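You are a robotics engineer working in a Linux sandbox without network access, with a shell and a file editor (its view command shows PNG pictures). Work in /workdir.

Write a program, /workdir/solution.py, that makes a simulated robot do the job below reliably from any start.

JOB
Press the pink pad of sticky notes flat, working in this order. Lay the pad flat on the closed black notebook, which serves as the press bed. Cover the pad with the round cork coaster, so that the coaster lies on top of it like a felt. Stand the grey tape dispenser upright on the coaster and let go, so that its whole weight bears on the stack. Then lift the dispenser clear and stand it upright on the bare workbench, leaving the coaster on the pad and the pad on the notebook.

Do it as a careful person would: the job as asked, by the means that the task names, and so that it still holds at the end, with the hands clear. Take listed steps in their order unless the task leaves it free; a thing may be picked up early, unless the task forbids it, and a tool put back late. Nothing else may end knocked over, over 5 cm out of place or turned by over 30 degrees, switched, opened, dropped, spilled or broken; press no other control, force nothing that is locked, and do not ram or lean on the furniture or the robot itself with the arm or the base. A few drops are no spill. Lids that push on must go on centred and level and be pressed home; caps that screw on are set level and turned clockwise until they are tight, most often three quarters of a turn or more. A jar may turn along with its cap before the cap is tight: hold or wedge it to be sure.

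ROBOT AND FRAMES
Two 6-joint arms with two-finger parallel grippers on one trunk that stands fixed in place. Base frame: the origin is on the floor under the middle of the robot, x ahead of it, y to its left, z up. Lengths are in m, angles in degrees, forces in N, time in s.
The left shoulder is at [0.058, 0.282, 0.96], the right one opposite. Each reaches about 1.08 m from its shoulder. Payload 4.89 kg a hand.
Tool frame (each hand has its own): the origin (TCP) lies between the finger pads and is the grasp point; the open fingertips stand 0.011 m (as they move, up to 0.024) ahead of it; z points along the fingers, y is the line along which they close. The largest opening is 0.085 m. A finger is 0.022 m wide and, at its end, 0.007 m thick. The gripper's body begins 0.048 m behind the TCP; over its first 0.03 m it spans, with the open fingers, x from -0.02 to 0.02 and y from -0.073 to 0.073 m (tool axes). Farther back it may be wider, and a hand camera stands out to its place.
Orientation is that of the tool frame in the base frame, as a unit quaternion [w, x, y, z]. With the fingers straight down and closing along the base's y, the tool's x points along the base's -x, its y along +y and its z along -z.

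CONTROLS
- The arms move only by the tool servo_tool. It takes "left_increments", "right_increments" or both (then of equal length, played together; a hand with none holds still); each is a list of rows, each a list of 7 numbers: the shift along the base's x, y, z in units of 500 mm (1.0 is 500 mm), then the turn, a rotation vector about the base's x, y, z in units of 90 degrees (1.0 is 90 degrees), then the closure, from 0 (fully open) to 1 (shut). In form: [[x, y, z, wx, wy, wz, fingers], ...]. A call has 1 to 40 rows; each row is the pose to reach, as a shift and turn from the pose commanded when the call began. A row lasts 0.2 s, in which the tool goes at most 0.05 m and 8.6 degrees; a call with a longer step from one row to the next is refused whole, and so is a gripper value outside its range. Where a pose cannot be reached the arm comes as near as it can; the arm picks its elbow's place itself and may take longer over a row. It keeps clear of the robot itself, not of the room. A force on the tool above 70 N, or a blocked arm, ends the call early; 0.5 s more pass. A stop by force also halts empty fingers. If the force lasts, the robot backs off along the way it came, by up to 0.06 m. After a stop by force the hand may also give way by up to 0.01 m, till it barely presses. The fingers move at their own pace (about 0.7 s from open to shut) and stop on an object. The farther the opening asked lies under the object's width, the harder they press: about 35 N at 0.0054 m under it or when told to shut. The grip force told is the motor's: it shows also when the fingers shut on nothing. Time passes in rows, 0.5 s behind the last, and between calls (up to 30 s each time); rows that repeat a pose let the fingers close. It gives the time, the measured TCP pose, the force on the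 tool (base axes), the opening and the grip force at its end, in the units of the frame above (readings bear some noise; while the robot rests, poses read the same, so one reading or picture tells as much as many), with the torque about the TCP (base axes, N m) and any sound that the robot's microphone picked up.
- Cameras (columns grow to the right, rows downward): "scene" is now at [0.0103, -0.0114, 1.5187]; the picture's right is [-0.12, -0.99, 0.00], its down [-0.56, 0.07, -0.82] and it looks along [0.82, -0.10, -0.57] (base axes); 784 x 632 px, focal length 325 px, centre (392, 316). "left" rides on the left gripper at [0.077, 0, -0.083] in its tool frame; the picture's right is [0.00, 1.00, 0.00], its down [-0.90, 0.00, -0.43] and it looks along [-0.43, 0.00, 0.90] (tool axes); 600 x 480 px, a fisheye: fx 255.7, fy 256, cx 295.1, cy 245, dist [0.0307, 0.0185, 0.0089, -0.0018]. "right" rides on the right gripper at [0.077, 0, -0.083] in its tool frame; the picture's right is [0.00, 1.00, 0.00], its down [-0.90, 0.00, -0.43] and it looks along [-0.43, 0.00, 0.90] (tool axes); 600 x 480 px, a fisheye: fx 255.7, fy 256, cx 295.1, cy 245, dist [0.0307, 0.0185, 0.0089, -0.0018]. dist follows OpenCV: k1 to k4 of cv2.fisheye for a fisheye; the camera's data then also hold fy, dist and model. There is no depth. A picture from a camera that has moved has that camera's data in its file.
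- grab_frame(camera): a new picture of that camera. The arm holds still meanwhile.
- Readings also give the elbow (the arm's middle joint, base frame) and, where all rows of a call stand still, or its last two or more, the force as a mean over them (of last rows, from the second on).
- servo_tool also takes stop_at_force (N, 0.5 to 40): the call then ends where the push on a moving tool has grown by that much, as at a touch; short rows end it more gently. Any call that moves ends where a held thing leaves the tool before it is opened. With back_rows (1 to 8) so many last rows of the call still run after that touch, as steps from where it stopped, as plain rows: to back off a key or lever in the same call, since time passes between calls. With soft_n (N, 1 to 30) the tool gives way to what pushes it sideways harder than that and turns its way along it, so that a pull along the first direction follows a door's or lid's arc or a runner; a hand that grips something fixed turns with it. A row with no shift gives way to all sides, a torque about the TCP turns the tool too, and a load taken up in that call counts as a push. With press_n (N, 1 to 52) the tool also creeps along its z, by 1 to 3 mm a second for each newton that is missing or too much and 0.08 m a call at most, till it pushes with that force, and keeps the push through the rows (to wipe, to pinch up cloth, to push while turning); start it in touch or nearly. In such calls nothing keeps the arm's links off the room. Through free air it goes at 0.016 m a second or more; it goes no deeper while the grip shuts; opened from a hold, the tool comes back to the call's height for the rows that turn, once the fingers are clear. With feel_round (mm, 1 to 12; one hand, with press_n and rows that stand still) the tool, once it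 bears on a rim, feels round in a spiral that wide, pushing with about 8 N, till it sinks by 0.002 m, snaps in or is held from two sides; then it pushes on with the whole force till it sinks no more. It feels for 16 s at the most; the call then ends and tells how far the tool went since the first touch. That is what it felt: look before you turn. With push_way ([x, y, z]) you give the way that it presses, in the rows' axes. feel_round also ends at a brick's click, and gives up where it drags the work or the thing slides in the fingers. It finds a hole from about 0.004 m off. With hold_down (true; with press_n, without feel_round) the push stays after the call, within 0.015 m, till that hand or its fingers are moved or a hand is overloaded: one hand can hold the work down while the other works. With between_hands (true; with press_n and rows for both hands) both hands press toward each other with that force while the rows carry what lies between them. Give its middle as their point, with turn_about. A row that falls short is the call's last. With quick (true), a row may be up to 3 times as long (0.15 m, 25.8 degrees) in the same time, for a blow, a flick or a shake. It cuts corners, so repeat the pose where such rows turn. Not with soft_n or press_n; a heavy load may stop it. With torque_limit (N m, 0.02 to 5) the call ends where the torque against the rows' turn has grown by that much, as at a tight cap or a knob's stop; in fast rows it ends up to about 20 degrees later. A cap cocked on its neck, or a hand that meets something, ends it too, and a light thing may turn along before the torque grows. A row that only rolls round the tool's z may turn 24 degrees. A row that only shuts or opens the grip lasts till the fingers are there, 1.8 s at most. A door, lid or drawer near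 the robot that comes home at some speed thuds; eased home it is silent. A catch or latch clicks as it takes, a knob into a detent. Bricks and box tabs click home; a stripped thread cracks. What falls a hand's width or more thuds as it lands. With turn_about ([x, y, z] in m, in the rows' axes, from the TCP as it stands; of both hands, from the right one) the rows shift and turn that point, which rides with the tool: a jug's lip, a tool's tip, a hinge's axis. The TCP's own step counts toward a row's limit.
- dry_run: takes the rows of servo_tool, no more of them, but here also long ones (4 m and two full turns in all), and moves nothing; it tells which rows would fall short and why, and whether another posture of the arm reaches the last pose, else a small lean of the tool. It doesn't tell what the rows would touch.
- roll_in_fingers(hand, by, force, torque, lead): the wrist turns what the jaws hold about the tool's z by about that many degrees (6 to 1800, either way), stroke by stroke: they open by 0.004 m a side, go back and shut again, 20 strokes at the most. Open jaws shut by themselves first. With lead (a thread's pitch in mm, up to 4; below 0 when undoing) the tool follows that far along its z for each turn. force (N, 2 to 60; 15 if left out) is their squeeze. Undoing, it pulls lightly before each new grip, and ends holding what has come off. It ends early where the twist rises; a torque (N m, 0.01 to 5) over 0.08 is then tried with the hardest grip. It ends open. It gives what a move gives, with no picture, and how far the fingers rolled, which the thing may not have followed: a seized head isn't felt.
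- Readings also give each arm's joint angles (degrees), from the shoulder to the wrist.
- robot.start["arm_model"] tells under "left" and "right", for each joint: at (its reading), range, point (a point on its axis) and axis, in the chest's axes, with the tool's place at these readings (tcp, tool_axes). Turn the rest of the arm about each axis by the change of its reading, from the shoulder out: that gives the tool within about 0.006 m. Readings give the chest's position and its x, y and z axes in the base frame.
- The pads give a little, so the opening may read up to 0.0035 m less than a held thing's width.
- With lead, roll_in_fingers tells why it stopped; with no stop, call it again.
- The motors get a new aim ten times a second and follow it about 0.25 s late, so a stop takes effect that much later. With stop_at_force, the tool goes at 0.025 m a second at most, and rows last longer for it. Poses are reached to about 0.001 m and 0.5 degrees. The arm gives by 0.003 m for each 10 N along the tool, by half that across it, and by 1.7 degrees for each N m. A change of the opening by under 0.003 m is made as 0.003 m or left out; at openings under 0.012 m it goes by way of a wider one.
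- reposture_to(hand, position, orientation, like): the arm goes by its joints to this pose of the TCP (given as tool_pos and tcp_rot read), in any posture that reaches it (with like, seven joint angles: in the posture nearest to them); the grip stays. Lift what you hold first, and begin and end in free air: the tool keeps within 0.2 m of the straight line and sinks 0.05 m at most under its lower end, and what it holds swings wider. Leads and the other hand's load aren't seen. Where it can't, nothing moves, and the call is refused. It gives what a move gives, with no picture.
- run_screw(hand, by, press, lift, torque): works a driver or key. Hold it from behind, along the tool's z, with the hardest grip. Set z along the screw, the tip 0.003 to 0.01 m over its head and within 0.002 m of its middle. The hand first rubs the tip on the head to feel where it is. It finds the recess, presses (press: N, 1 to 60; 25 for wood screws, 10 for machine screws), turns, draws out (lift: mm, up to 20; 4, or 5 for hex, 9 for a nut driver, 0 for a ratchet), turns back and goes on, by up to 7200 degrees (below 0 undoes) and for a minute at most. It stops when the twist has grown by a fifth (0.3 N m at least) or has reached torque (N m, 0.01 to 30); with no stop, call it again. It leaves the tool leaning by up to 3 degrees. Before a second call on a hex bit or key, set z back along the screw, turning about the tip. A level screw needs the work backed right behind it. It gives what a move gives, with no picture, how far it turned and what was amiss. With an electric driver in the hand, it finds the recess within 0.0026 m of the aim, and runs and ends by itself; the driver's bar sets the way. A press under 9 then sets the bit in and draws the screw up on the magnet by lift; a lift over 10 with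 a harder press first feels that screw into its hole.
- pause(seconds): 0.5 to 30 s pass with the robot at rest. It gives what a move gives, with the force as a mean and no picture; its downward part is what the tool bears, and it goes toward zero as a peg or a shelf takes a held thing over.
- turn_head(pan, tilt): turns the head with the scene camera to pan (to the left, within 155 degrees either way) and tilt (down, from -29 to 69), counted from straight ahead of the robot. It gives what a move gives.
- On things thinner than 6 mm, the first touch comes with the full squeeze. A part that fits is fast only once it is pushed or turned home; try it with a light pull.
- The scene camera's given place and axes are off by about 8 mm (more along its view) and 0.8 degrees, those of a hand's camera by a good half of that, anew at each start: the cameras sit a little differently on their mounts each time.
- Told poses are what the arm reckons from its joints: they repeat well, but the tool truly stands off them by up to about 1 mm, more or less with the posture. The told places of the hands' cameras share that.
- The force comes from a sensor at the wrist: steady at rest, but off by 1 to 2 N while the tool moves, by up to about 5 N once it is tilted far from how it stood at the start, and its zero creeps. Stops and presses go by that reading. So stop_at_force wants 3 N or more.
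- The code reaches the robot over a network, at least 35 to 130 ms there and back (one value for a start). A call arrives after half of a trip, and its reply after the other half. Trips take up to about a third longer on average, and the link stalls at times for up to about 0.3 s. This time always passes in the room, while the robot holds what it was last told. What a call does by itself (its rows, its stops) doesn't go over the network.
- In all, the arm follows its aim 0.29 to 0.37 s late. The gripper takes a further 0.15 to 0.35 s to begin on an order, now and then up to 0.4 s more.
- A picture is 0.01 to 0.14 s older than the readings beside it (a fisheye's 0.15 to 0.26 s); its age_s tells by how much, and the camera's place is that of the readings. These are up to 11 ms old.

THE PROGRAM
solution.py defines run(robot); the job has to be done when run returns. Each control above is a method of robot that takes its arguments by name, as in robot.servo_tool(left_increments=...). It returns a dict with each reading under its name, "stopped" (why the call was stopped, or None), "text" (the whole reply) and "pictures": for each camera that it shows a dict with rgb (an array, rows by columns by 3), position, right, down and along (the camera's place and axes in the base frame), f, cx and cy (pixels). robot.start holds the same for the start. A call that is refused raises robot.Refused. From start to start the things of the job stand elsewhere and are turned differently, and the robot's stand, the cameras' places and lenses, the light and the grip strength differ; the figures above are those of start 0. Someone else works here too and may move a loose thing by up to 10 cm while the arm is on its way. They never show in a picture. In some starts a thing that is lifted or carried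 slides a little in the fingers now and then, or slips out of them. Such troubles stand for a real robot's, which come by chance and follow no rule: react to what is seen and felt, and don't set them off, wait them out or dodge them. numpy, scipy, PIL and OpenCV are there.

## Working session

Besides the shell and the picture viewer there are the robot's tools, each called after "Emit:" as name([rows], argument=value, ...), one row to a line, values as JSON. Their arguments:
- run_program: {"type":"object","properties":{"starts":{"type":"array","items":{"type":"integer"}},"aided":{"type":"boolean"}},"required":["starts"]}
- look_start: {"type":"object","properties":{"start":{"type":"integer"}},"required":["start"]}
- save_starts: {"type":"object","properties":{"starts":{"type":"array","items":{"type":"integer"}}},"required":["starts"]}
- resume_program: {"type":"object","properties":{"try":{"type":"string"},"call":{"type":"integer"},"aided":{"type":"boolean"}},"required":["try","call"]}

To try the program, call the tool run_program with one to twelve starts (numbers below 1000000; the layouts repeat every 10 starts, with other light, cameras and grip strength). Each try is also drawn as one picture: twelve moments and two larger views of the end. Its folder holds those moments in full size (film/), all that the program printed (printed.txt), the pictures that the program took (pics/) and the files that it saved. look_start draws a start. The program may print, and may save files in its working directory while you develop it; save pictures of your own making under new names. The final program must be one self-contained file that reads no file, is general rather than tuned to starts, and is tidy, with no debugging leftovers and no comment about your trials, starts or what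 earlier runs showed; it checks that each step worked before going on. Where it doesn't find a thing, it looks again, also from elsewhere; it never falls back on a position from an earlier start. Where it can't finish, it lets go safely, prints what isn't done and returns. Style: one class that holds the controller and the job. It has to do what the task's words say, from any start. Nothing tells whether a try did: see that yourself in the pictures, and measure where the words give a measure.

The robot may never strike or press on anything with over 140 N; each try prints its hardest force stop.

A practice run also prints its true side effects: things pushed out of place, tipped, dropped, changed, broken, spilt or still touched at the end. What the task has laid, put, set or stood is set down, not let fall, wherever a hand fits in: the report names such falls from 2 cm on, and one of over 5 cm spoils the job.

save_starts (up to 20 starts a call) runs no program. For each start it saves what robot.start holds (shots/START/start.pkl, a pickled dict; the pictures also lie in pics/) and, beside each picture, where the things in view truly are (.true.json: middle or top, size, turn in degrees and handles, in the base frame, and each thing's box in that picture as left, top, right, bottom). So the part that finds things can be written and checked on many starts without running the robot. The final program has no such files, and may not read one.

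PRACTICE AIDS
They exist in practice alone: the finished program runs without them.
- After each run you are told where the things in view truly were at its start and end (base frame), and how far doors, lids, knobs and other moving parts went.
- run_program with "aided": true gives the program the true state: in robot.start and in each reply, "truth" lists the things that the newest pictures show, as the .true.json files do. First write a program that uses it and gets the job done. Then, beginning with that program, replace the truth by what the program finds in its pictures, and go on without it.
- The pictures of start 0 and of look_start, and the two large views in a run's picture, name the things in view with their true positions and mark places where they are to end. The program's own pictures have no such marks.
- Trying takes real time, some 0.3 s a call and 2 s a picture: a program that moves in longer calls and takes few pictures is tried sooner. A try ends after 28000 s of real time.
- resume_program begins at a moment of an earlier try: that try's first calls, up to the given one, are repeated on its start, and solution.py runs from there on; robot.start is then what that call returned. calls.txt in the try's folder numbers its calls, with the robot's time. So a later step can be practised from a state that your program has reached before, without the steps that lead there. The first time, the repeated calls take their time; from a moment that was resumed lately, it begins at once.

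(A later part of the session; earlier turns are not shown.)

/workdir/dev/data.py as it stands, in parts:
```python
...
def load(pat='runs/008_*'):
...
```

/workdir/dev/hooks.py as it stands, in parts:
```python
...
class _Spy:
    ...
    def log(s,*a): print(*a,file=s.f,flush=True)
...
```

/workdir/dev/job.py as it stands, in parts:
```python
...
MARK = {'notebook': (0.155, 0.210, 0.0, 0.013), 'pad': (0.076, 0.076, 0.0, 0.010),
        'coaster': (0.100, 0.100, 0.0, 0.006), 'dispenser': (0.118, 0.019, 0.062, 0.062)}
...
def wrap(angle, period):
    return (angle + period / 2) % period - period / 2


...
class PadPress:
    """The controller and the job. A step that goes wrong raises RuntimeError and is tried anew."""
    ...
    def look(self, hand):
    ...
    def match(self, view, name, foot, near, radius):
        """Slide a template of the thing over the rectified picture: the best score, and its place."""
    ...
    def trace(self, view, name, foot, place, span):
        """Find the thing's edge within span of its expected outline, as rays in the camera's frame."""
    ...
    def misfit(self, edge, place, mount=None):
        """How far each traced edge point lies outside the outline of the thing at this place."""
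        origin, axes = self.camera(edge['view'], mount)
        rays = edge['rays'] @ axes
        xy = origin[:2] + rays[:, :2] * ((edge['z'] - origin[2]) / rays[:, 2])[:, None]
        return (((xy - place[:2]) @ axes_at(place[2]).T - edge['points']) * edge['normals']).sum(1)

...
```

```bash
cd /workdir; grep -n "cover_pad" runs/019_start134/log.txt; awk '/>> cover_pad/{f=1} f' runs/019_start134/log.txt | grep -v " pic " | cut -c1-170 | sed -n '22,215p' | grep -v "servo l[0-9]* \[0.[45][0-9]*, 0.[45]" | cut -c1-150 | awk 'NR>22'
```

```text
86:>> cover_pad
 85 142s servo l3 [0.8064, 0.255, 0.7836] F[3.5, 4.0, 1.4] w0.0432 g0.7 r3 [0.728, 0.1762, 0.7826] F[-4.9, -4.6, 1.4] w0.0403 g4.2  
      squeeze 5.9 rim 55.6
 86 144s servo l4 [0.8066, 0.2557, 0.7841] F[5.6, 5.2, 2.0] w0.0376 g5.0 r4 [0.7273, 0.176, 0.7828] F[-5.8, -4.5, 1.2] w0.0397 g2.0  
 87 145s servo l3 [0.8066, 0.2557, 0.7841] F[5.7, 5.1, 2.0] w0.0376 g4.6 r3 [0.7273, 0.1759, 0.7828] F[-5.8, -4.6, 1.3] w0.0397 g1.8  
      squeeze 7.4 rim 56.3
 88 146s servo l1 [0.8065, 0.2556, 0.784] F[5.4, 4.7, 2.2] w0.0376 g4.4 r1 [0.7271, 0.1758, 0.7828] F[-4.9, -4.3, 1.1] w0.0397 g2.8  
 89 147s servo l3 [0.8064, 0.2555, 0.784] F[5.3, 4.8, 2.1] w0.0376 g3.9 r3 [0.727, 0.1758, 0.7828] F[-5.1, -4.3, 1.3] w0.0397 g1.7  
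      squeeze 6.8 rim 56.3
 90 150s servo l4 [0.8072, 0.2568, 0.7834] F[0.7, 0.6, 0.5] w0.036 g0.8 r4 [0.7269, 0.1753, 0.7832] F[-1.3, -1.6, 1.1] w0.036 g0.6  stopped in row 4 (
 91 151s servo l3 [0.8073, 0.257, 0.7834] F[0.4, 0.8, 0.2] w0.036 g0.5 r3 [0.7269, 0.1755, 0.7832] F[-0.9, -1.4, 0.2] w0.036 g0.5  
      squeeze 1.2 rim 57.2
 92 152s servo l1 [0.8069, 0.2566, 0.7836] F[1.4, 2.2, 0.1] w0.036 g0.2 r1 [0.7266, 0.1752, 0.7832] F[-1.8, -2.1, 0.5] w0.036 g0.5  
 93 153s servo l3 [0.8069, 0.2566, 0.7836] F[1.4, 2.0, 0.3] w0.036 g0.1 r3 [0.7266, 0.1752, 0.7832] F[-1.8, -2.2, 0.6] w0.036 g0.4  
      squeeze 2.5 rim 57.2
 94 154s servo l1 [0.8069, 0.2567, 0.7838] F[2.4, 3.1, 0.1] w0.036 g0.5 r1 [0.7268, 0.1754, 0.7832] F[-2.9, -3.7, 0.8] w0.036 g0.4  
 95 155s servo l3 [0.8069, 0.2567, 0.7839] F[2.6, 2.8, 0.3] w0.036 g0.3 r3 [0.7268, 0.1754, 0.7832] F[-3.0, -4.1, 0.5] w0.036 g0.1  
      squeeze 4.4 rim 57.1
 96 156s servo l1 [0.8072, 0.2568, 0.7839] F[4.1, 4.1, 0.0] w0.036 g0.6 r1 [0.7274, 0.1757, 0.7832] F[-4.8, -4.3, 1.2] w0.036 g0.3  
 97 157s servo l3 [0.8069, 0.2565, 0.7835] F[4.4, 4.8, 0.3] w0.036 g0.7 r3 [0.7272, 0.1755, 0.7832] F[-4.6, -4.9, 1.8] w0.036 g0.1  
      squeeze 6.5 rim 56.8
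>> carry [0.76220468 0.14229314]
 98 159s servo l4 [0.8069, 0.2564, 0.8017] F[3.9, 4.1, 0.0] w0.036 g0.4 r4 [0.727, 0.1753, 0.7996] F[-4.3, -4.5, -1.0] w0.036 g0.7  
 99 160s servo l3 [0.8069, 0.2563, 0.8017] F[3.8, 4.2, -0.1] w0.036 g0.7 r3 [0.727, 0.1752, 0.7995] F[-4.4, -4.2, -0.7] w0.036 g0.7  
      squeeze 5.8 rim 56.9
100 162s servo l5 [0.8044, 0.2196, 0.8016] F[3.4, 4.6, 0.2] w0.036 g0.4 r5 [0.7244, 0.1388, 0.7999] F[-3.2, -4.2, 0.0] w0.036 g1.4  
101 163s servo l3 [0.8043, 0.2194, 0.8015] F[3.6, 4.9, 0.3] w0.036 g1.1 r3 [0.7243, 0.1387, 0.8002] F[-3.7, -3.6, 0.4] w0.036 g0.8  
      squeeze 5.5 rim 56.8
102 164s servo l3 [0.8046, 0.2197, 0.8147] F[3.9, 4.4, 0.1] w0.036 g1.5 r3 [0.7249, 0.1387, 0.8129] F[-4.3, -4.0, -0.5] w0.036 g1.7  
103 166s servo l3 [0.8046, 0.2197, 0.8146] F[3.5, 4.5, 0.1] w0.036 g1.3 r3 [0.7249, 0.1387, 0.8129] F[-4.3, -4.1, -0.5] w0.036 g1.6  
      squeeze 5.7 rim 56.8
104 167s servo l5 [0.8017, 0.1826, 0.814] F[3.9, 4.9, 0.1] w0.036 g1.4 r5 [0.7218, 0.1016, 0.8124] F[-4.4, -4.3, 0.6] w0.036 g1.9  
105 168s servo l3 [0.8019, 0.1826, 0.8141] F[3.6, 4.9, 0.5] w0.036 g1.2 r3 [0.7219, 0.1018, 0.8124] F[-4.3, -4.2, 0.3] w0.036 g0.8  
      squeeze 5.9 rim 56.9
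      confirm pad [1.0, 1.0]
>> carry [ 0.75236526 -0.00738379] 0
107 170s servo l2 [0.8022, 0.1829, 0.8253] F[3.7, 4.7, -0.1] w0.036 g1.4 r2 [0.7222, 0.102, 0.8233] F[-4.2, -4.7, 0.3] w0.036 g1.0  
108 171s servo l3 [0.8021, 0.1828, 0.8253] F[3.4, 4.7, -0.1] w0.036 g1.4 r3 [0.7221, 0.1019, 0.8232] F[-4.6, -4.7, 0.2] w0.036 g0.8  
      squeeze 6.1 rim 56.9
109 173s servo l6 [0.7997, 0.1326, 0.8251] F[3.5, 5.2, 0.0] w0.0365 g0.9 r6 [0.7194, 0.0518, 0.8236] F[-4.3, -4.4, 0.1] w0.036 g0.9  
110 174s servo l3 [0.7997, 0.1326, 0.8251] F[3.4, 5.0, -0.1] w0.0365 g1.0 r3 [0.7194, 0.0519, 0.8236] F[-4.2, -4.2, 0.3] w0.036 g1.4  
      squeeze 5.9 rim 56.9
111 176s servo l6 [0.7956, 0.0829, 0.8251] F[3.5, 4.2, -0.3] w0.0365 g1.6 r6 [0.7156, 0.0017, 0.8227] F[-4.9, -4.1, 0.3] w0.036 g1.1  
112 177s servo l3 [0.7956, 0.0827, 0.8251] F[3.5, 4.5, -0.1] w0.0365 g1.1 r3 [0.7156, 0.0016, 0.8228] F[-4.7, -3.8, 0.4] w0.036 g1.4  
      squeeze 5.8 rim 57.0
113 179s servo l6 [0.7935, 0.0332, 0.8255] F[3.6, 4.5, 0.1] w0.0365 g1.2 r6 [0.7136, -0.0478, 0.8236] F[-4.2, -3.8, -0.7] w0.036 g1.5  
114 180s servo l3 [0.7934, 0.0332, 0.8254] F[3.8, 4.8, 0.0] w0.0365 g1.7 r3 [0.7136, -0.0478, 0.8237] F[-4.7, -4.0, -1.0] w0.036 g1.5  
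      squeeze 6.0 rim 56.9
>> set_down
115 183s servo l14 [0.7931, 0.0334, 0.8073] F[2.3, 3.2, 0.2] w0.036 g0.4 r14 [0.7132, -0.0474, 0.8059] F[-2.7, -3.0, 1.3] w0.036 g0.4  stopped in row 
116 185s servo l4 [0.7989, 0.0379, 0.8076] F[-0.6, 0.0, 0.0] w0.0355 g0.1 r4 [0.7079, -0.0533, 0.8064] F[-0.4, 0.4, 0.1] w0.0355 g0.2  
117 186s servo l5 [0.7985, 0.0392, 0.909] F[-0.8, -0.1, 0.1] w0.0355 g0.1 r5 [0.7072, -0.0535, 0.9092] F[-0.7, -0.5, -0.3] w0.0355 g0.1  
>> check_things
118 190s servo r15 [0.4999, -0.5002, 0.9788] F[-0.3, 0.7, -0.2] w0.0851 g0.0  
119 195s servo l21 [0.8523, 0.4599, 0.9492] F[-0.5, -0.2, 0.3] w0.0851 g0.0  
      see dispenser [ 0.787  0.461 78.652] foot 0.759 score 0.94 n 70 
122 202s servo r18 [0.8043, 0.0234, 0.9492] F[0.3, 0.0, 0.4] w0.0851 g0.0  
      see coaster [ 7.5400e-01 -7.0000e-03 -2.2968e+01] foot 0.782 score 0.97 n 72 
124 204s servo r3 [0.8043, 0.0236, 0.9487] F[0.4, -0.1, 0.2] w0.0851 g0.1  
      MISS pad 0.01 [ 7.24e-01 -7.00e-03  3.60e+01]
126 208s servo r18 [0.5002, -0.5006, 0.9799] F[0.3, 0.7, 0.0] w0.0851 g0.0  
127 212s servo l18 [0.8044, -0.0307, 0.949] F[-0.3, 0.1, 0.2] w0.0851 g0.0  
      see notebook [ 7.5500e-01 -1.0000e-03  1.0132e+02] foot 0.759 score 0.79 n 55 
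>> weigh_down
129 216s servo l15 [0.8475, 0.4654, 0.9496] F[-0.5, -0.6, 0.1] w0.0851 g0.0  
      see dispenser [ 0.787  0.461 78.058] foot 0.759 score 0.94 n 71 
>> grasp left dispenser 78.0579049995217 0.0 0.032 0.046 0.02
131 220s servo l12 [0.7876, 0.4611, 0.9095] F[-0.3, -0.2, 0.7] w0.0851 g0.1  
132 221s servo l4 [0.7862, 0.461, 0.8712] F[0.1, 0.2, 0.7] w0.0851 g0.1  
      see dispenser [ 0.785  0.457 78.609] foot 0.759 score 0.99 n 72 
134 223s servo l3 [0.7854, 0.4578, 0.8713] F[-0.6, 0.3, 0.2] w0.0851 g0.1  
135 227s servo l20 [0.7859, 0.4578, 0.7916] F[-0.4, -0.1, 0.7] w0.0851 g0.2  
136 229s servo l4 [0.7857, 0.4576, 0.7908] F[-1.5, -0.1, 2.7] w0.0579 g35.6 T[-0.5, 0.29, -0.04] 
>> carry [ 7.53767411e-01 -7.04812669e-03 -2.29678177e+01]
138 231s servo l4 [0.7855, 0.4576, 0.8088] F[-0.3, -0.2, -6.0] w0.0579 g36.2 T[-0.01, -0.03, -0.01] 
139 233s servo l6 [0.7813, 0.3997, 0.8086] F[-0.4, 0.3, -5.6] w0.0579 g35.9 T[-0.07, -0.03, 0.0] 
      slide 0.2 
141 235s servo l6 [0.778, 0.3416, 0.8096] F[-0.4, 0.8, -6.1] w0.0579 g35.8 T[-0.14, -0.05, -0.01] 
      slide 3.4 
143 236s servo l1 [0.7781, 0.3418, 0.8129] F[-0.4, 0.1, -6.0] w0.0579 g35.6 T[-0.06, -0.04, -0.01] 
144 238s servo l6 [0.7737, 0.2827, 0.8126] F[-0.3, 0.4, -6.0] w0.0579 g35.9 T[-0.1, -0.03, -0.01] 
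      slide 3.8 
146 240s servo l6 [0.7705, 0.2258, 0.8129] F[-0.1, 0.8, -5.8] w0.0579 g35.9 T[-0.17, -0.01, 0.0] 
      slide 4.0 
148 241s servo l3 [0.7707, 0.2263, 0.8266] F[-0.5, 0.3, -6.3] w0.0579 g36.0 T[-0.08, -0.07, -0.01] 
149 243s servo l6 [0.7659, 0.1676, 0.8258] F[-0.5, 0.3, -5.7] w0.0579 g35.6 T[-0.09, -0.06, 0.0] 
      slide 3.6 
151 244s servo l3 [0.7662, 0.1678, 0.8424] F[-0.2, 0.0, -6.4] w0.0579 g35.7 T[-0.04, -0.02, -0.02] 
152 246s servo l6 [0.7622, 0.1107, 0.8424] F[-0.4, 0.8, -6.0] w0.0579 g36.3 T[-0.16, -0.04, 0.01] 
      slide 4.8 
154 248s servo l6 [0.7587, 0.052, 0.8427] F[-0.5, 0.0, -6.0] w0.0579 g35.3 T[-0.04, -0.06, 0.0] 
      slide 4.2 
156 250s servo l6 [0.7546, -0.0052, 0.8427] F[-0.3, 0.3, -5.9] w0.0579 g36.0 T[-0.08, -0.03, 0.0] 
      slide 4.1 
>> set_down
158 254s servo l14 [0.7551, -0.0053, 0.824] F[-0.6, -0.1, -3.6] w0.0579 g35.5 T[0.03, -0.13, 0.01] stopped in row 13 (left hand): TOUCH; th
159 256s servo l4 [0.7551, -0.0052, 0.8241] F[-0.9, 0.0, 0.7] w0.0851 g0.0  
160 257s servo l4 [0.7545, -0.0054, 0.9091] F[-0.4, 0.0, -0.2] w0.0851 g0.0  
161 262s pause  
162 266s servo l17 [0.8043, -0.0379, 0.9491] F[-0.3, -0.1, 0.5] w0.0851 g0.0  
      see dispenser [ 7.5800e-01 -3.0000e-03  7.7567e+01] foot 0.788 score 0.98 n 72 
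>> check_things
165 274s servo r18 [0.809, 0.0281, 0.9484] F[0.1, -0.1, 0.1] w0.0851 g0.0  
      see dispenser [ 7.5700e-01 -3.0000e-03  7.8012e+01] foot 0.788 score 0.99 n 72 
>> put_away
167 279s servo r18 [0.4995, -0.5, 0.9797] F[-0.2, -0.2, 0.5] w0.0851 g0.0  
168 282s servo l11 [0.8352, 0.46, 0.9794] F[-0.6, 0.0, 0.3] w0.0851 g0.1  
170 286s servo l15 [0.808, -0.0345, 0.9489] F[-0.5, 0.5, 0.4] w0.0851 g0.0  
      see dispenser [ 7.5800e-01 -3.0000e-03  7.7486e+01] foot 0.788 score 0.95 n 72 
>> grasp left dispenser -102.513724786848 0.0 0.032 0.046 0.02
172 289s servo l12 [0.7583, -0.0026, 0.9094] F[0.4, -0.1, 0.6] w0.0851 g0.1  
173 290s servo l3 [0.7578, -0.0026, 0.9] F[-0.1, -0.2, 0.6] w0.0851 g0.0  
      see dispenser [7.5800e-01 4.0000e-03 7.8599e+01] foot 0.788 score 0.96 n 71 
175 291s servo l3 [0.7582, 0.004, 0.9] F[0.1, -0.3, 0.5] w0.0851 g0.0  
176 296s servo l20 [0.7579, 0.0039, 0.82] F[0.1, 0.4, 0.9] w0.0851 g0.1  
177 298s servo l4 [0.7579, 0.0039, 0.8202] F[-0.5, 0.1, 1.3] w0.0579 g36.0 T[-0.02, -0.03, 0.01] 
>> carry [0.78504744 0.43719947]
179 300s servo l4 [0.7585, 0.0044, 0.8377] F[-0.2, -0.1, -5.8] w0.0579 g35.7 T[0.06, -0.04, -0.01] 
180 302s servo l6 [0.7617, 0.0584, 0.8381] F[0.1, 0.1, -5.0] w0.0589 g36.2 T[0.05, -0.05, 0.01] 
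      slide 24.9 
182 303s servo l5 [0.7619, 0.0583, 0.8633] F[-0.3, -0.3, -6.0] w0.0589 g35.9 T[0.11, -0.05, -0.01] 
183 305s servo l6 [0.7651, 0.1126, 0.8633] F[-0.2, -0.4, -5.8] w0.0589 g36.0 T[0.12, -0.04, -0.01] 
      slide 25.0 
185 307s servo l6 [0.7692, 0.1665, 0.8632] F[-0.4, -0.5, -5.7] w0.0589 g35.6 T[0.13, -0.08, -0.01] 
      slide 25.0 
187 309s servo l6 [0.7723, 0.2211, 0.8476] F[0.1, -0.5, -5.8] w0.0589 g35.7 T[0.11, -0.01, 0.0] 
>> set_down
189 312s servo l20 [0.7723, 0.2209, 0.8358] F[0.2, -0.2, -5.9] w0.0589 g36.0 T[0.08, 0.01, -0.01] stopped in row 9 (left hand): TOUCH; the
190 314s servo l4 [0.7722, 0.2208, 0.8359] F[0.0, 0.3, 0.4] w0.0851 g0.0  
191 315s servo l3 [0.772, 0.2211, 0.9084] F[-0.4, 0.1, 0.3] w0.0851 g0.0  
!! carry RuntimeError('the dispenser slid in the fingers')
!! put_away RuntimeError('the dispenser slid in the fingers')
>> recover
>> check_things
192 319s servo l14 [0.8296, 0.2043, 0.9503] F[-0.6, 0.0, 0.3] w0.0851 g0.1  
      see dispenser [ 0.773  0.206 77.763] foot 0.759 score 0.95 n 72 
195 327s servo r18 [0.8053, 0.0238, 0.9488] F[-0.3, -0.2, 0.1] w0.0851 g0.1  
      see coaster [7.560e-01 3.000e-03 2.233e+01] foot 0.782 score 0.98 n 72 
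197 328s servo r3 [0.8041, 0.0228, 0.9495] F[-0.1, -0.4, -0.5] w0.0851 g0.1  
      MISS pad 0.19 [ 0.736 -0.019  0.   ]
199 330s servo r3 [0.8057, 0.0297, 0.9488] F[-0.4, 0.0, 0.2] w0.0851 g0.1  
      see notebook [ 7.54000e-01 -2.00000e-03  1.01132e+02] foot 0.759 score 0.82 n 55 
>> put_away
201 334s servo r18 [0.5003, -0.5001, 0.9797] F[-0.3, 0.2, -0.1] w0.0851 g0.0  
202 337s servo l11 [0.8349, 0.4603, 0.9788] F[-0.2, 0.4, 0.5] w0.0851 g0.1  
204 340s servo l9 [0.8307, 0.1883, 0.9491] F[-0.2, 0.7, 0.1] w0.0851 g0.0  
      see dispenser [ 0.773  0.204 78.161] foot 0.759 score 0.92 n 71 
>> grasp left dispenser -101.8388747293178 0.0 0.032 0.046 0.02
206 343s servo l14 [0.7733, 0.205, 0.9096] F[0.2, 0.1, 0.5] w0.0851 g0.0  
207 345s servo l4 [0.7736, 0.2039, 0.8711] F[0.0, 0.0, 0.9] w0.0851 g0.1  
      see dispenser [ 0.773  0.211 78.178] foot 0.759 score 1.00 n 72 
209 346s servo l3 [0.7734, 0.212, 0.8711] F[-0.2, -0.1, 0.3] w0.0851 g0.1  
210 351s servo l20 [0.7732, 0.2115, 0.7912] F[-0.2, 0.4, 0.7] w0.0851 g0.0  
211 353s servo l4 [0.7729, 0.2115, 0.7914] F[-3.9, 1.0, 2.1] w0.0579 g35.7 T[0.11, -0.14, 0.14] 
>> carry [0.78504744 0.43719947]
213 354s servo l4 [0.7729, 0.2119, 0.8091] F[-0.3, 0.5, -6.3] w0.0579 g35.9 T[-0.06, -0.06, -0.01] 
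214 356s servo l6 [0.7763, 0.2678, 0.8091] F[-0.1, 0.0, -5.2] w0.0579 g35.7 T[0.03, -0.05, 0.0] 
      slide 0.5 
216 358s servo l6 [0.7786, 0.3252, 0.8099] F[-0.5, -0.2, -5.9] w0.0579 g35.9 T[0.05, -0.08, 0.0] 
      slide 0.5 
218 360s servo l6 [0.7819, 0.3805, 0.8126] F[0.1, -4.6, 1.3] w0.0584 g35.5 T[-0.3, -0.3, -0.09] 
>> set_down
220 362s servo l3 [0.7818, 0.381, 0.8129] F[0.4, -0.4, -5.2] w0.0584 g36.0 T[0.11, -0.07, 0.02] stopped in row 3 (left hand): TOUCH; the
221 364s servo l4 [0.7817, 0.3809, 0.8128] F[-0.2, 0.3, 0.5] w0.0851 g0.1  
222 365s servo l4 [0.7816, 0.381, 0.9094] F[-0.5, 0.7, -0.1] w0.0851 g0.0  
!! carry RuntimeError('the dispenser slid in the fingers')
!! put_away RuntimeError('the dispenser slid in the fingers')
>> recover
>> check_things
223 369s servo l16 [0.8425, 0.3769, 0.9491] F[-0.2, 0.4, 0.1] w0.0851 g0.1  
```

```bash
cd /workdir; python - <<'E'
import pickle,cv2,numpy as np
L=pickle.load(open('runs/019_start134/log.pkl','rb'))
ims=[]
for e in L:
    if e['n'] in (178,181,184,188,215,219):
        im=cv2.imdecode(e['pic']['png'],1)[:,:,::-1].copy(); cv2.putText(im,str(e['n']),(10,30),0,1,(0,0,255),2); ims.append(im)
cv2.imwrite('dev/a.png',np.vstack([np.hstack(ims[:3]),np.hstack(ims[3:6])]))
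E
sed -n '/^223 /,$p' runs/019_start134/log.txt | grep -v " pic " | cut -c1-150; ls runs/019_start134 runs/019_start134/film
```

```text
223 369s servo l16 [0.8425, 0.3769, 0.9491] F[-0.2, 0.4, 0.1] w0.0851 g0.1  
      see dispenser [ 0.781  0.362 78.682] foot 0.759 score 0.90 n 71 
225 373s servo l13 [0.8068, -0.028, 0.9487] F[-0.1, 0.4, 0.2] w0.0851 g0.1  
      see coaster [0.757 0.003 0.   ] foot 0.782 score 1.00 n 72 
227 377s servo l18 [0.5005, 0.5001, 0.9793] F[0.1, 0.4, 0.2] w0.0851 g0.1  
228 381s servo r18 [0.8037, 0.0237, 0.9492] F[0.0, -0.6, 0.0] w0.0851 g0.0  
      MISS pad 0.22 [ 0.736 -0.019  0.   ]
230 383s servo r3 [0.8055, 0.0274, 0.9485] F[0.6, -0.4, 0.3] w0.0851 g0.0  
      see notebook [7.53000e-01 1.00000e-03 1.01766e+02] foot 0.759 score 0.81 n 56 
>> put_away
232 387s servo r18 [0.5006, -0.4997, 0.9799] F[-0.3, -0.2, 0.0] w0.0851 g0.1  
233 390s servo l11 [0.8343, 0.4593, 0.9791] F[0.1, 0.0, 0.3] w0.0851 g0.0  
235 392s servo l5 [0.8412, 0.3587, 0.9492] F[0.1, 0.6, 0.2] w0.0851 g0.0  
      see dispenser [ 0.78   0.362 78.477] foot 0.759 score 0.92 n 71 
>> grasp left dispenser 78.47701469605205 0.0 0.032 0.046 0.02
237 396s servo l14 [0.78, 0.3619, 0.9095] F[0.3, 0.6, 0.8] w0.0851 g0.0  
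238 397s servo l4 [0.7799, 0.362, 0.871] F[0.3, 0.5, 0.7] w0.0851 g0.0  
      see dispenser [ 0.778  0.358 78.723] foot 0.759 score 0.99 n 72 
240 398s servo l3 [0.7778, 0.3585, 0.8711] F[0.0, 0.8, 0.1] w0.0851 g0.0  
241 403s servo l20 [0.7776, 0.358, 0.7916] F[-0.4, 0.6, 0.2] w0.0851 g0.1  
242 405s servo l4 [0.7769, 0.3578, 0.7917] F[-2.6, 0.9, 0.5] w0.0579 g35.6 T[-0.31, 0.0, -0.1] 
>> carry [0.77504744 0.43719947]
244 407s servo l4 [0.7775, 0.3581, 0.809] F[-0.1, 0.2, -5.9] w0.0579 g36.1 T[-0.08, 0.0, -0.01] 
245 408s servo l5 [0.7762, 0.3979, 0.8089] F[-0.1, -0.4, -5.3] w0.0579 g35.9 T[0.01, -0.03, 0.0] 
      slide 0.0 
247 410s servo l5 [0.7749, 0.4374, 0.8094] F[-0.2, -0.3, -6.1] w0.0579 g36.1 T[0.0, -0.03, 0.0] 
      slide 0.1 
>> set_down
249 414s servo l14 [0.7751, 0.4371, 0.7915] F[-0.4, 0.4, -4.6] w0.0579 g35.8 T[-0.11, -0.05, 0.01] stopped in row 13 (left hand): TOUCH; th
250 415s servo l4 [0.7751, 0.4371, 0.7915] F[0.0, 0.4, 0.4] w0.0851 g0.1  
251 417s servo l5 [0.7747, 0.4372, 0.9093] F[0.4, 0.7, 0.1] w0.0851 g0.1  
>> check_things
252 420s servo l13 [0.8349, 0.4386, 0.9494] F[-0.3, 0.5, -0.3] w0.0851 g0.1  
      see dispenser [ 0.778  0.441 78.861] foot 0.759 score 0.94 n 70 
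254 424s servo l14 [0.8082, -0.0277, 0.9485] F[0.0, 0.7, 0.4] w0.0851 g0.1  
      see coaster [ 0.757  0.003 -0.002] foot 0.782 score 1.00 n 72 
256 428s servo l18 [0.5005, 0.5003, 0.9803] F[0.0, 0.0, 0.2] w0.0851 g0.0  
257 433s servo r18 [0.8034, 0.0233, 0.9495] F[-0.5, -0.1, 0.1] w0.0851 g0.2  
      MISS pad 0.21 [ 0.736 -0.019  0.   ]
259 437s servo r18 [0.4998, -0.4998, 0.9793] F[0.4, 0.9, -0.3] w0.0851 g0.1  
260 441s servo l18 [0.8048, -0.0305, 0.9485] F[0.0, 0.4, 0.1] w0.0851 g0.0  
      see notebook [  0.755  -0.    101.663] foot 0.759 score 0.80 n 56 
runs/019_start134:
calls.txt
film
film.png
log.pkl
log.txt
pics
printed.txt
solution.py

runs/019_start134/film:
00_0s.png
01_24s.png
02_48s.png
03_63s.png
04_90s.png
05_119s.png
06_150s.png
07_190s.png
08_243s.png
09_290s.png
10_358s.png
11_441s.png
```

View /workdir/dev/a.png

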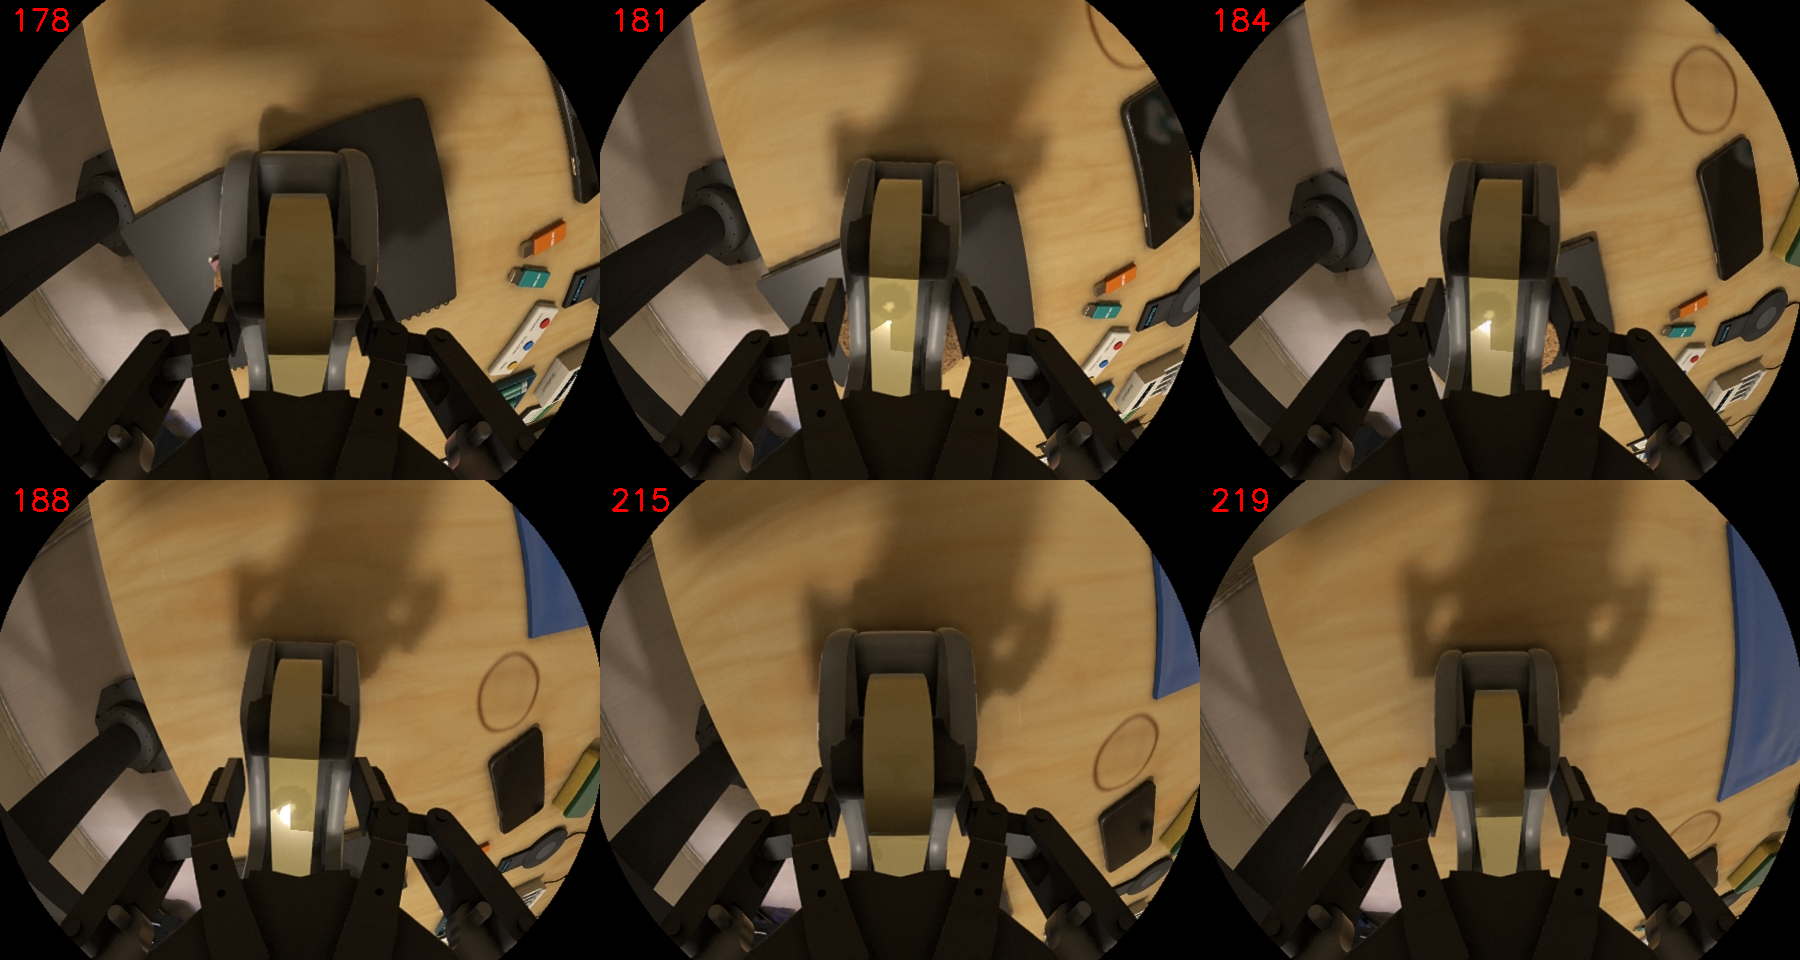

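```bash
cd /workdir; python dev/t7.py "[('019_start138',15,'notebook'),('019_start138',43,'notebook'),('019_start138',5,'notebook')]"; grep -h "see notebook" runs/019_start13[0-79]/log.txt | awk '{print $(NF-2), $NF}' | tr '\n' ';'
```

```text
019_start138 15 (0.9106366634368896, array([7.55263021e-01, 3.15707264e-02, 9.00000000e+01])) (array([7.56570726e-01, 3.09999581e-02, 8.90750257e+01]), 37)
019_start138 43 (0.9391111135482788, array([7.56570726e-01, 3.09999581e-02, 9.60000000e+01])) (array([7.56908863e-01, 3.09885550e-02, 9.60778467e+01]), 60)
0.55 14;0.96 36;0.94 59;0.97 72;0.98 72;0.96 71;0.96 71;0.96 70;0.95 70;0.95 54;0.94 60;0.95 53;0.95 68;0.94 60;0.94 66;0.93 66;0.94 64;0.93 65;0.93 65;0.93 66;0.97 54;0.93 48;0.96 71;0.97 72;0.97 71;0.96 71;0.95 72;0.94 72;0.94 72;0.85 30;0.93 36;0.83 34;0.92 72;0.90 71;0.89 55;0.89 54;0.69 35;0.71 33;0.94 56;0.93 60;0.83 56;0.79 55;0.82 55;0.81 56;0.80 56;0.97 54;0.88 35;0.96 72;0.97 72;0.94 72;0.93 72;0.93 72;0.93 72;0.66 33;0.55 28;0.95 57;0.91 36;0.88 36;0.91 45;0.94 53;0.93 53;0.88 23;0.96 54;0.89 31;0.97 72;0.95 69;0.94 70;0.94 64;0.97 47;0.94 52;0.97 70;0.99 72;0.98 70;0.97 72;0.98 72;Traceback (most recent call last):
  File "/workdir/dev/t7.py", line 22, in <module>
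    rgb=v['rgb'][:,:,::-1].copy(); x=j.locate(v,n,j.place[n],.16)
                                                  ~~~~~~~^^^
KeyError: 'notebook'
```

View /workdir/dev/a.png

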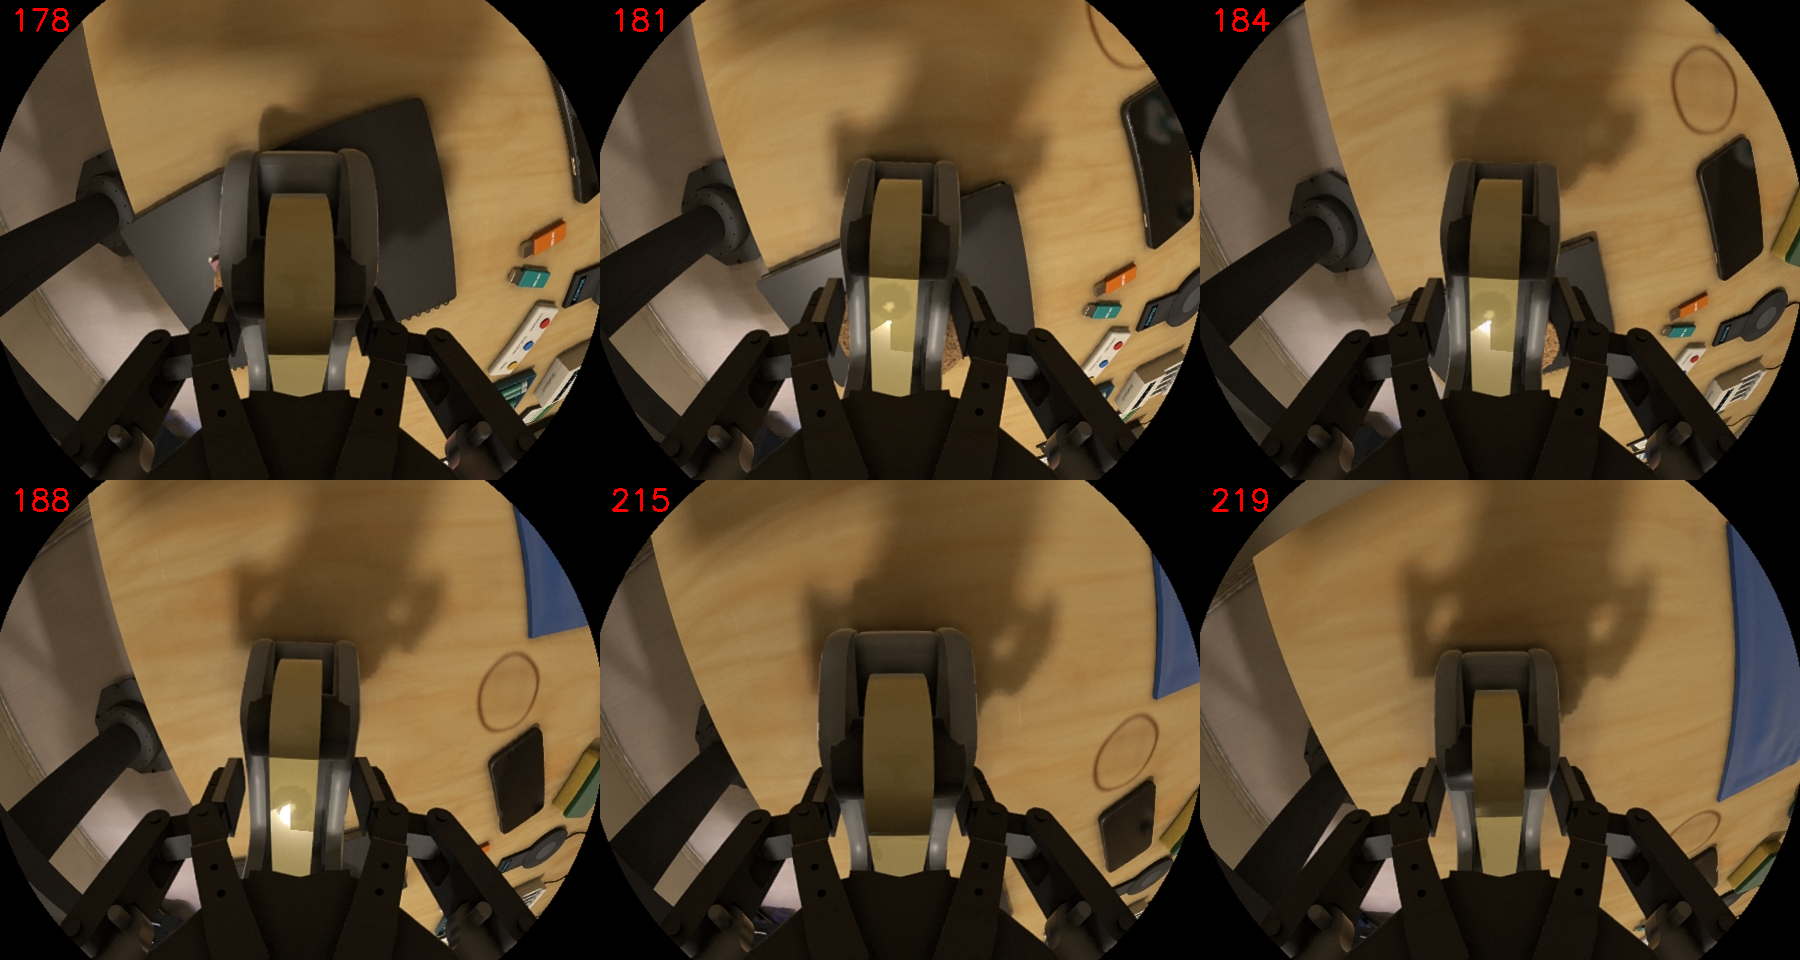

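```bash
cd /workdir; python dev/t7.py "[('019_start138',15,'notebook'),('019_start138',43,'notebook')]"
```

```text
019_start138 15 (0.9106366634368896, array([7.55263021e-01, 3.15707264e-02, 9.00000000e+01])) (array([7.56570726e-01, 3.09999581e-02, 8.90750257e+01]), 37)
019_start138 43 (0.9391111135482788, array([7.56570726e-01, 3.09999581e-02, 9.60000000e+01])) (array([7.56908863e-01, 3.09885550e-02, 9.60778467e+01]), 60)
```

View /workdir/dev/a.png

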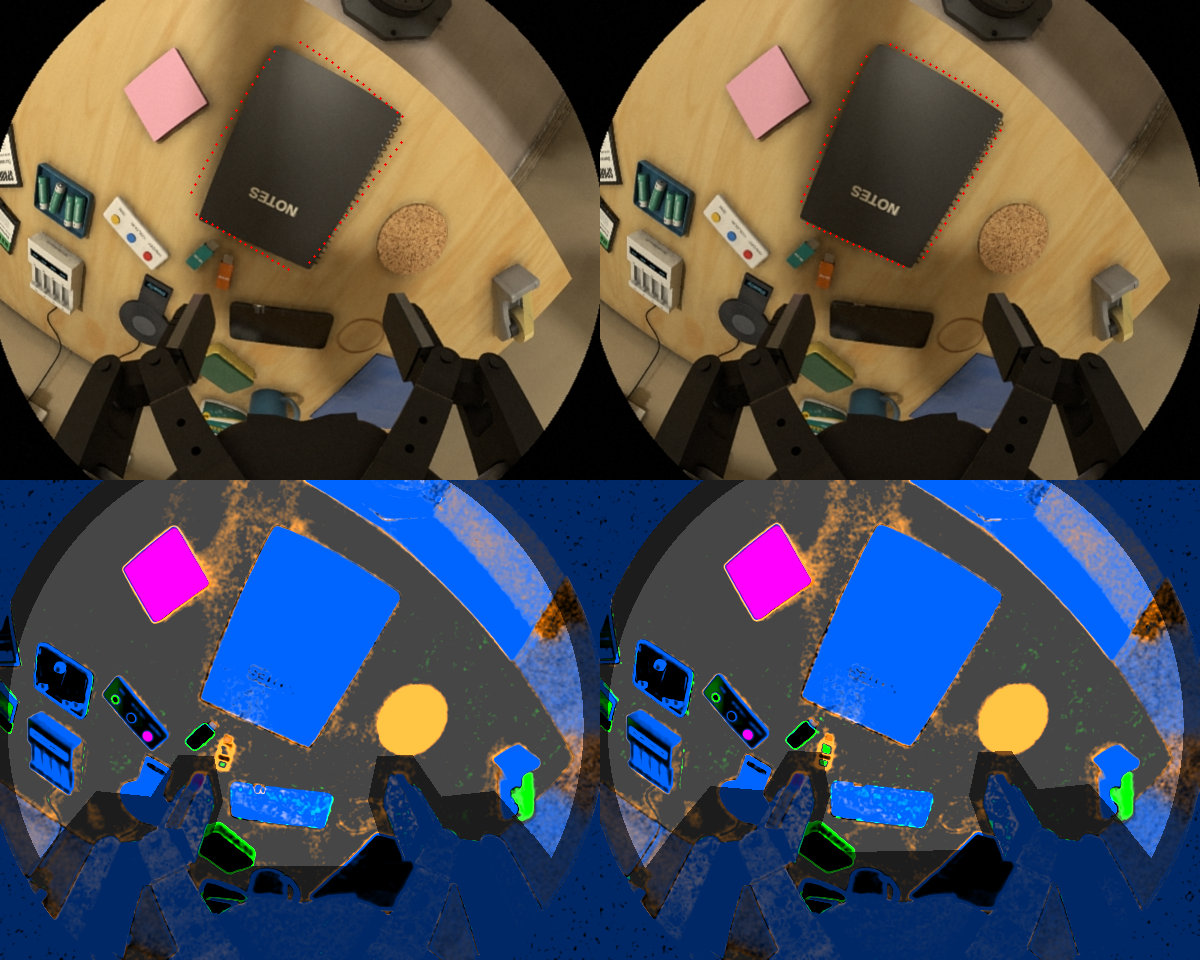

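```bash
cd /workdir; cat > dev/t9.py <<'E'
import sys,glob,pickle; sys.path.insert(0,'dev')
import job; from job import *
NB={0:(0.727,-0.048,11),1:(0.743,0.062,-105),2:(0.739,-0.108,95),3:(0.735,-0.201,-108),4:(0.758,-0.002,101),5:(0.743,-0.146,50),6:(0.743,0.004,96),7:(0.739,-0.073,82),8:(0.758,0.034,-84),9:(0.76,-0.09,180)}
class R: pass
def loc(j,view,name,near,spans):
    score,place=j.match(view,name,j.bench,near,0.16)
    if score<0.5: return None
    out=[]
    for sp in spans:
        p=place
        for span in sp:
            edge=j.trace(view,name,j.bench,p,span)
            p=least_squares(lambda p,e,p0: np.r_[j.misfit(e,p)/0.001,(p-p0)/(0.01,0.01,10)],p,args=(edge,p),loss='soft_l1',x_scale=(0.001,0.001,1)).x
        out.append(np.r_[1e3*(p[:2]-near[:2]),wrap(p[2]-near[2],180),len(edge['z'])])
    return out
for w in (0.155,0.150):
  job.MARK['notebook']=(w,0.21,0,0.013); res=[]
  for d in sorted(glob.glob('runs/019_*')):
    L=pickle.load(open(d+'/log.pkl','rb')); t=np.array(NB[int(d[-1])],float)
    r=R(); r.start=pickle.load(open('shots/0/start.pkl','rb')); j=PadPress(r); k=0
    for e in L:
        e['pic']['rgb']=cv2.imdecode(e['pic']['png'],1)
        if e['n']>8 and (np.linalg.norm(e['pic']['position'][:2]-t[:2])>0.06 or e['held'] or k>5): continue
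        j.reading=e['reading']; j.mount=e['mount']; j.bench=e['bench'] or .76; j.place=e['place']; j.foot=e['foot']; j.held=e['held']
        r.grab_frame=lambda camera:{'pictures':{camera:e['pic']}}
        v=j.look(e['hand'])
        if e['n']>8:
            o=loc(j,v,'notebook',t,[(0.012,0.007),(0.02,0.01),(0.02,0.012,0.007)]); k+=1
            if o: res.append(o)
  res=np.array(res); print(w,len(res)); 
  for i in range(3): print('  rms',np.round(np.sqrt((res[:,i]**2).mean(0)),1),'max',np.round(abs(res[:,i]).max(0),1),'min n',res[:,i,3].min())
E
python dev/t9.py
```

```text
0.155 60
  rms [ 3.5  4.   1.5 62.2] max [ 9.   9.2  6.9 72. ] min n 25.0
  rms [ 3.4  3.4  1.2 66.6] max [ 9.6  9.1  6.  72. ] min n 33.0
  rms [ 3.4  3.6  1.3 62.9] max [ 9.2 10.2  6.9 72. ] min n 27.0
0.15 60
  rms [ 3.7  3.3  0.9 66.6] max [12.6 10.6  3.7 72. ] min n 33.0
  rms [ 3.4  3.4  0.6 67.7] max [ 9.2 10.9  2.4 72. ] min n 34.0
  rms [ 3.4  3.4  0.7 66.5] max [ 7.7 10.4  3.1 72. ] min n 33.0
```

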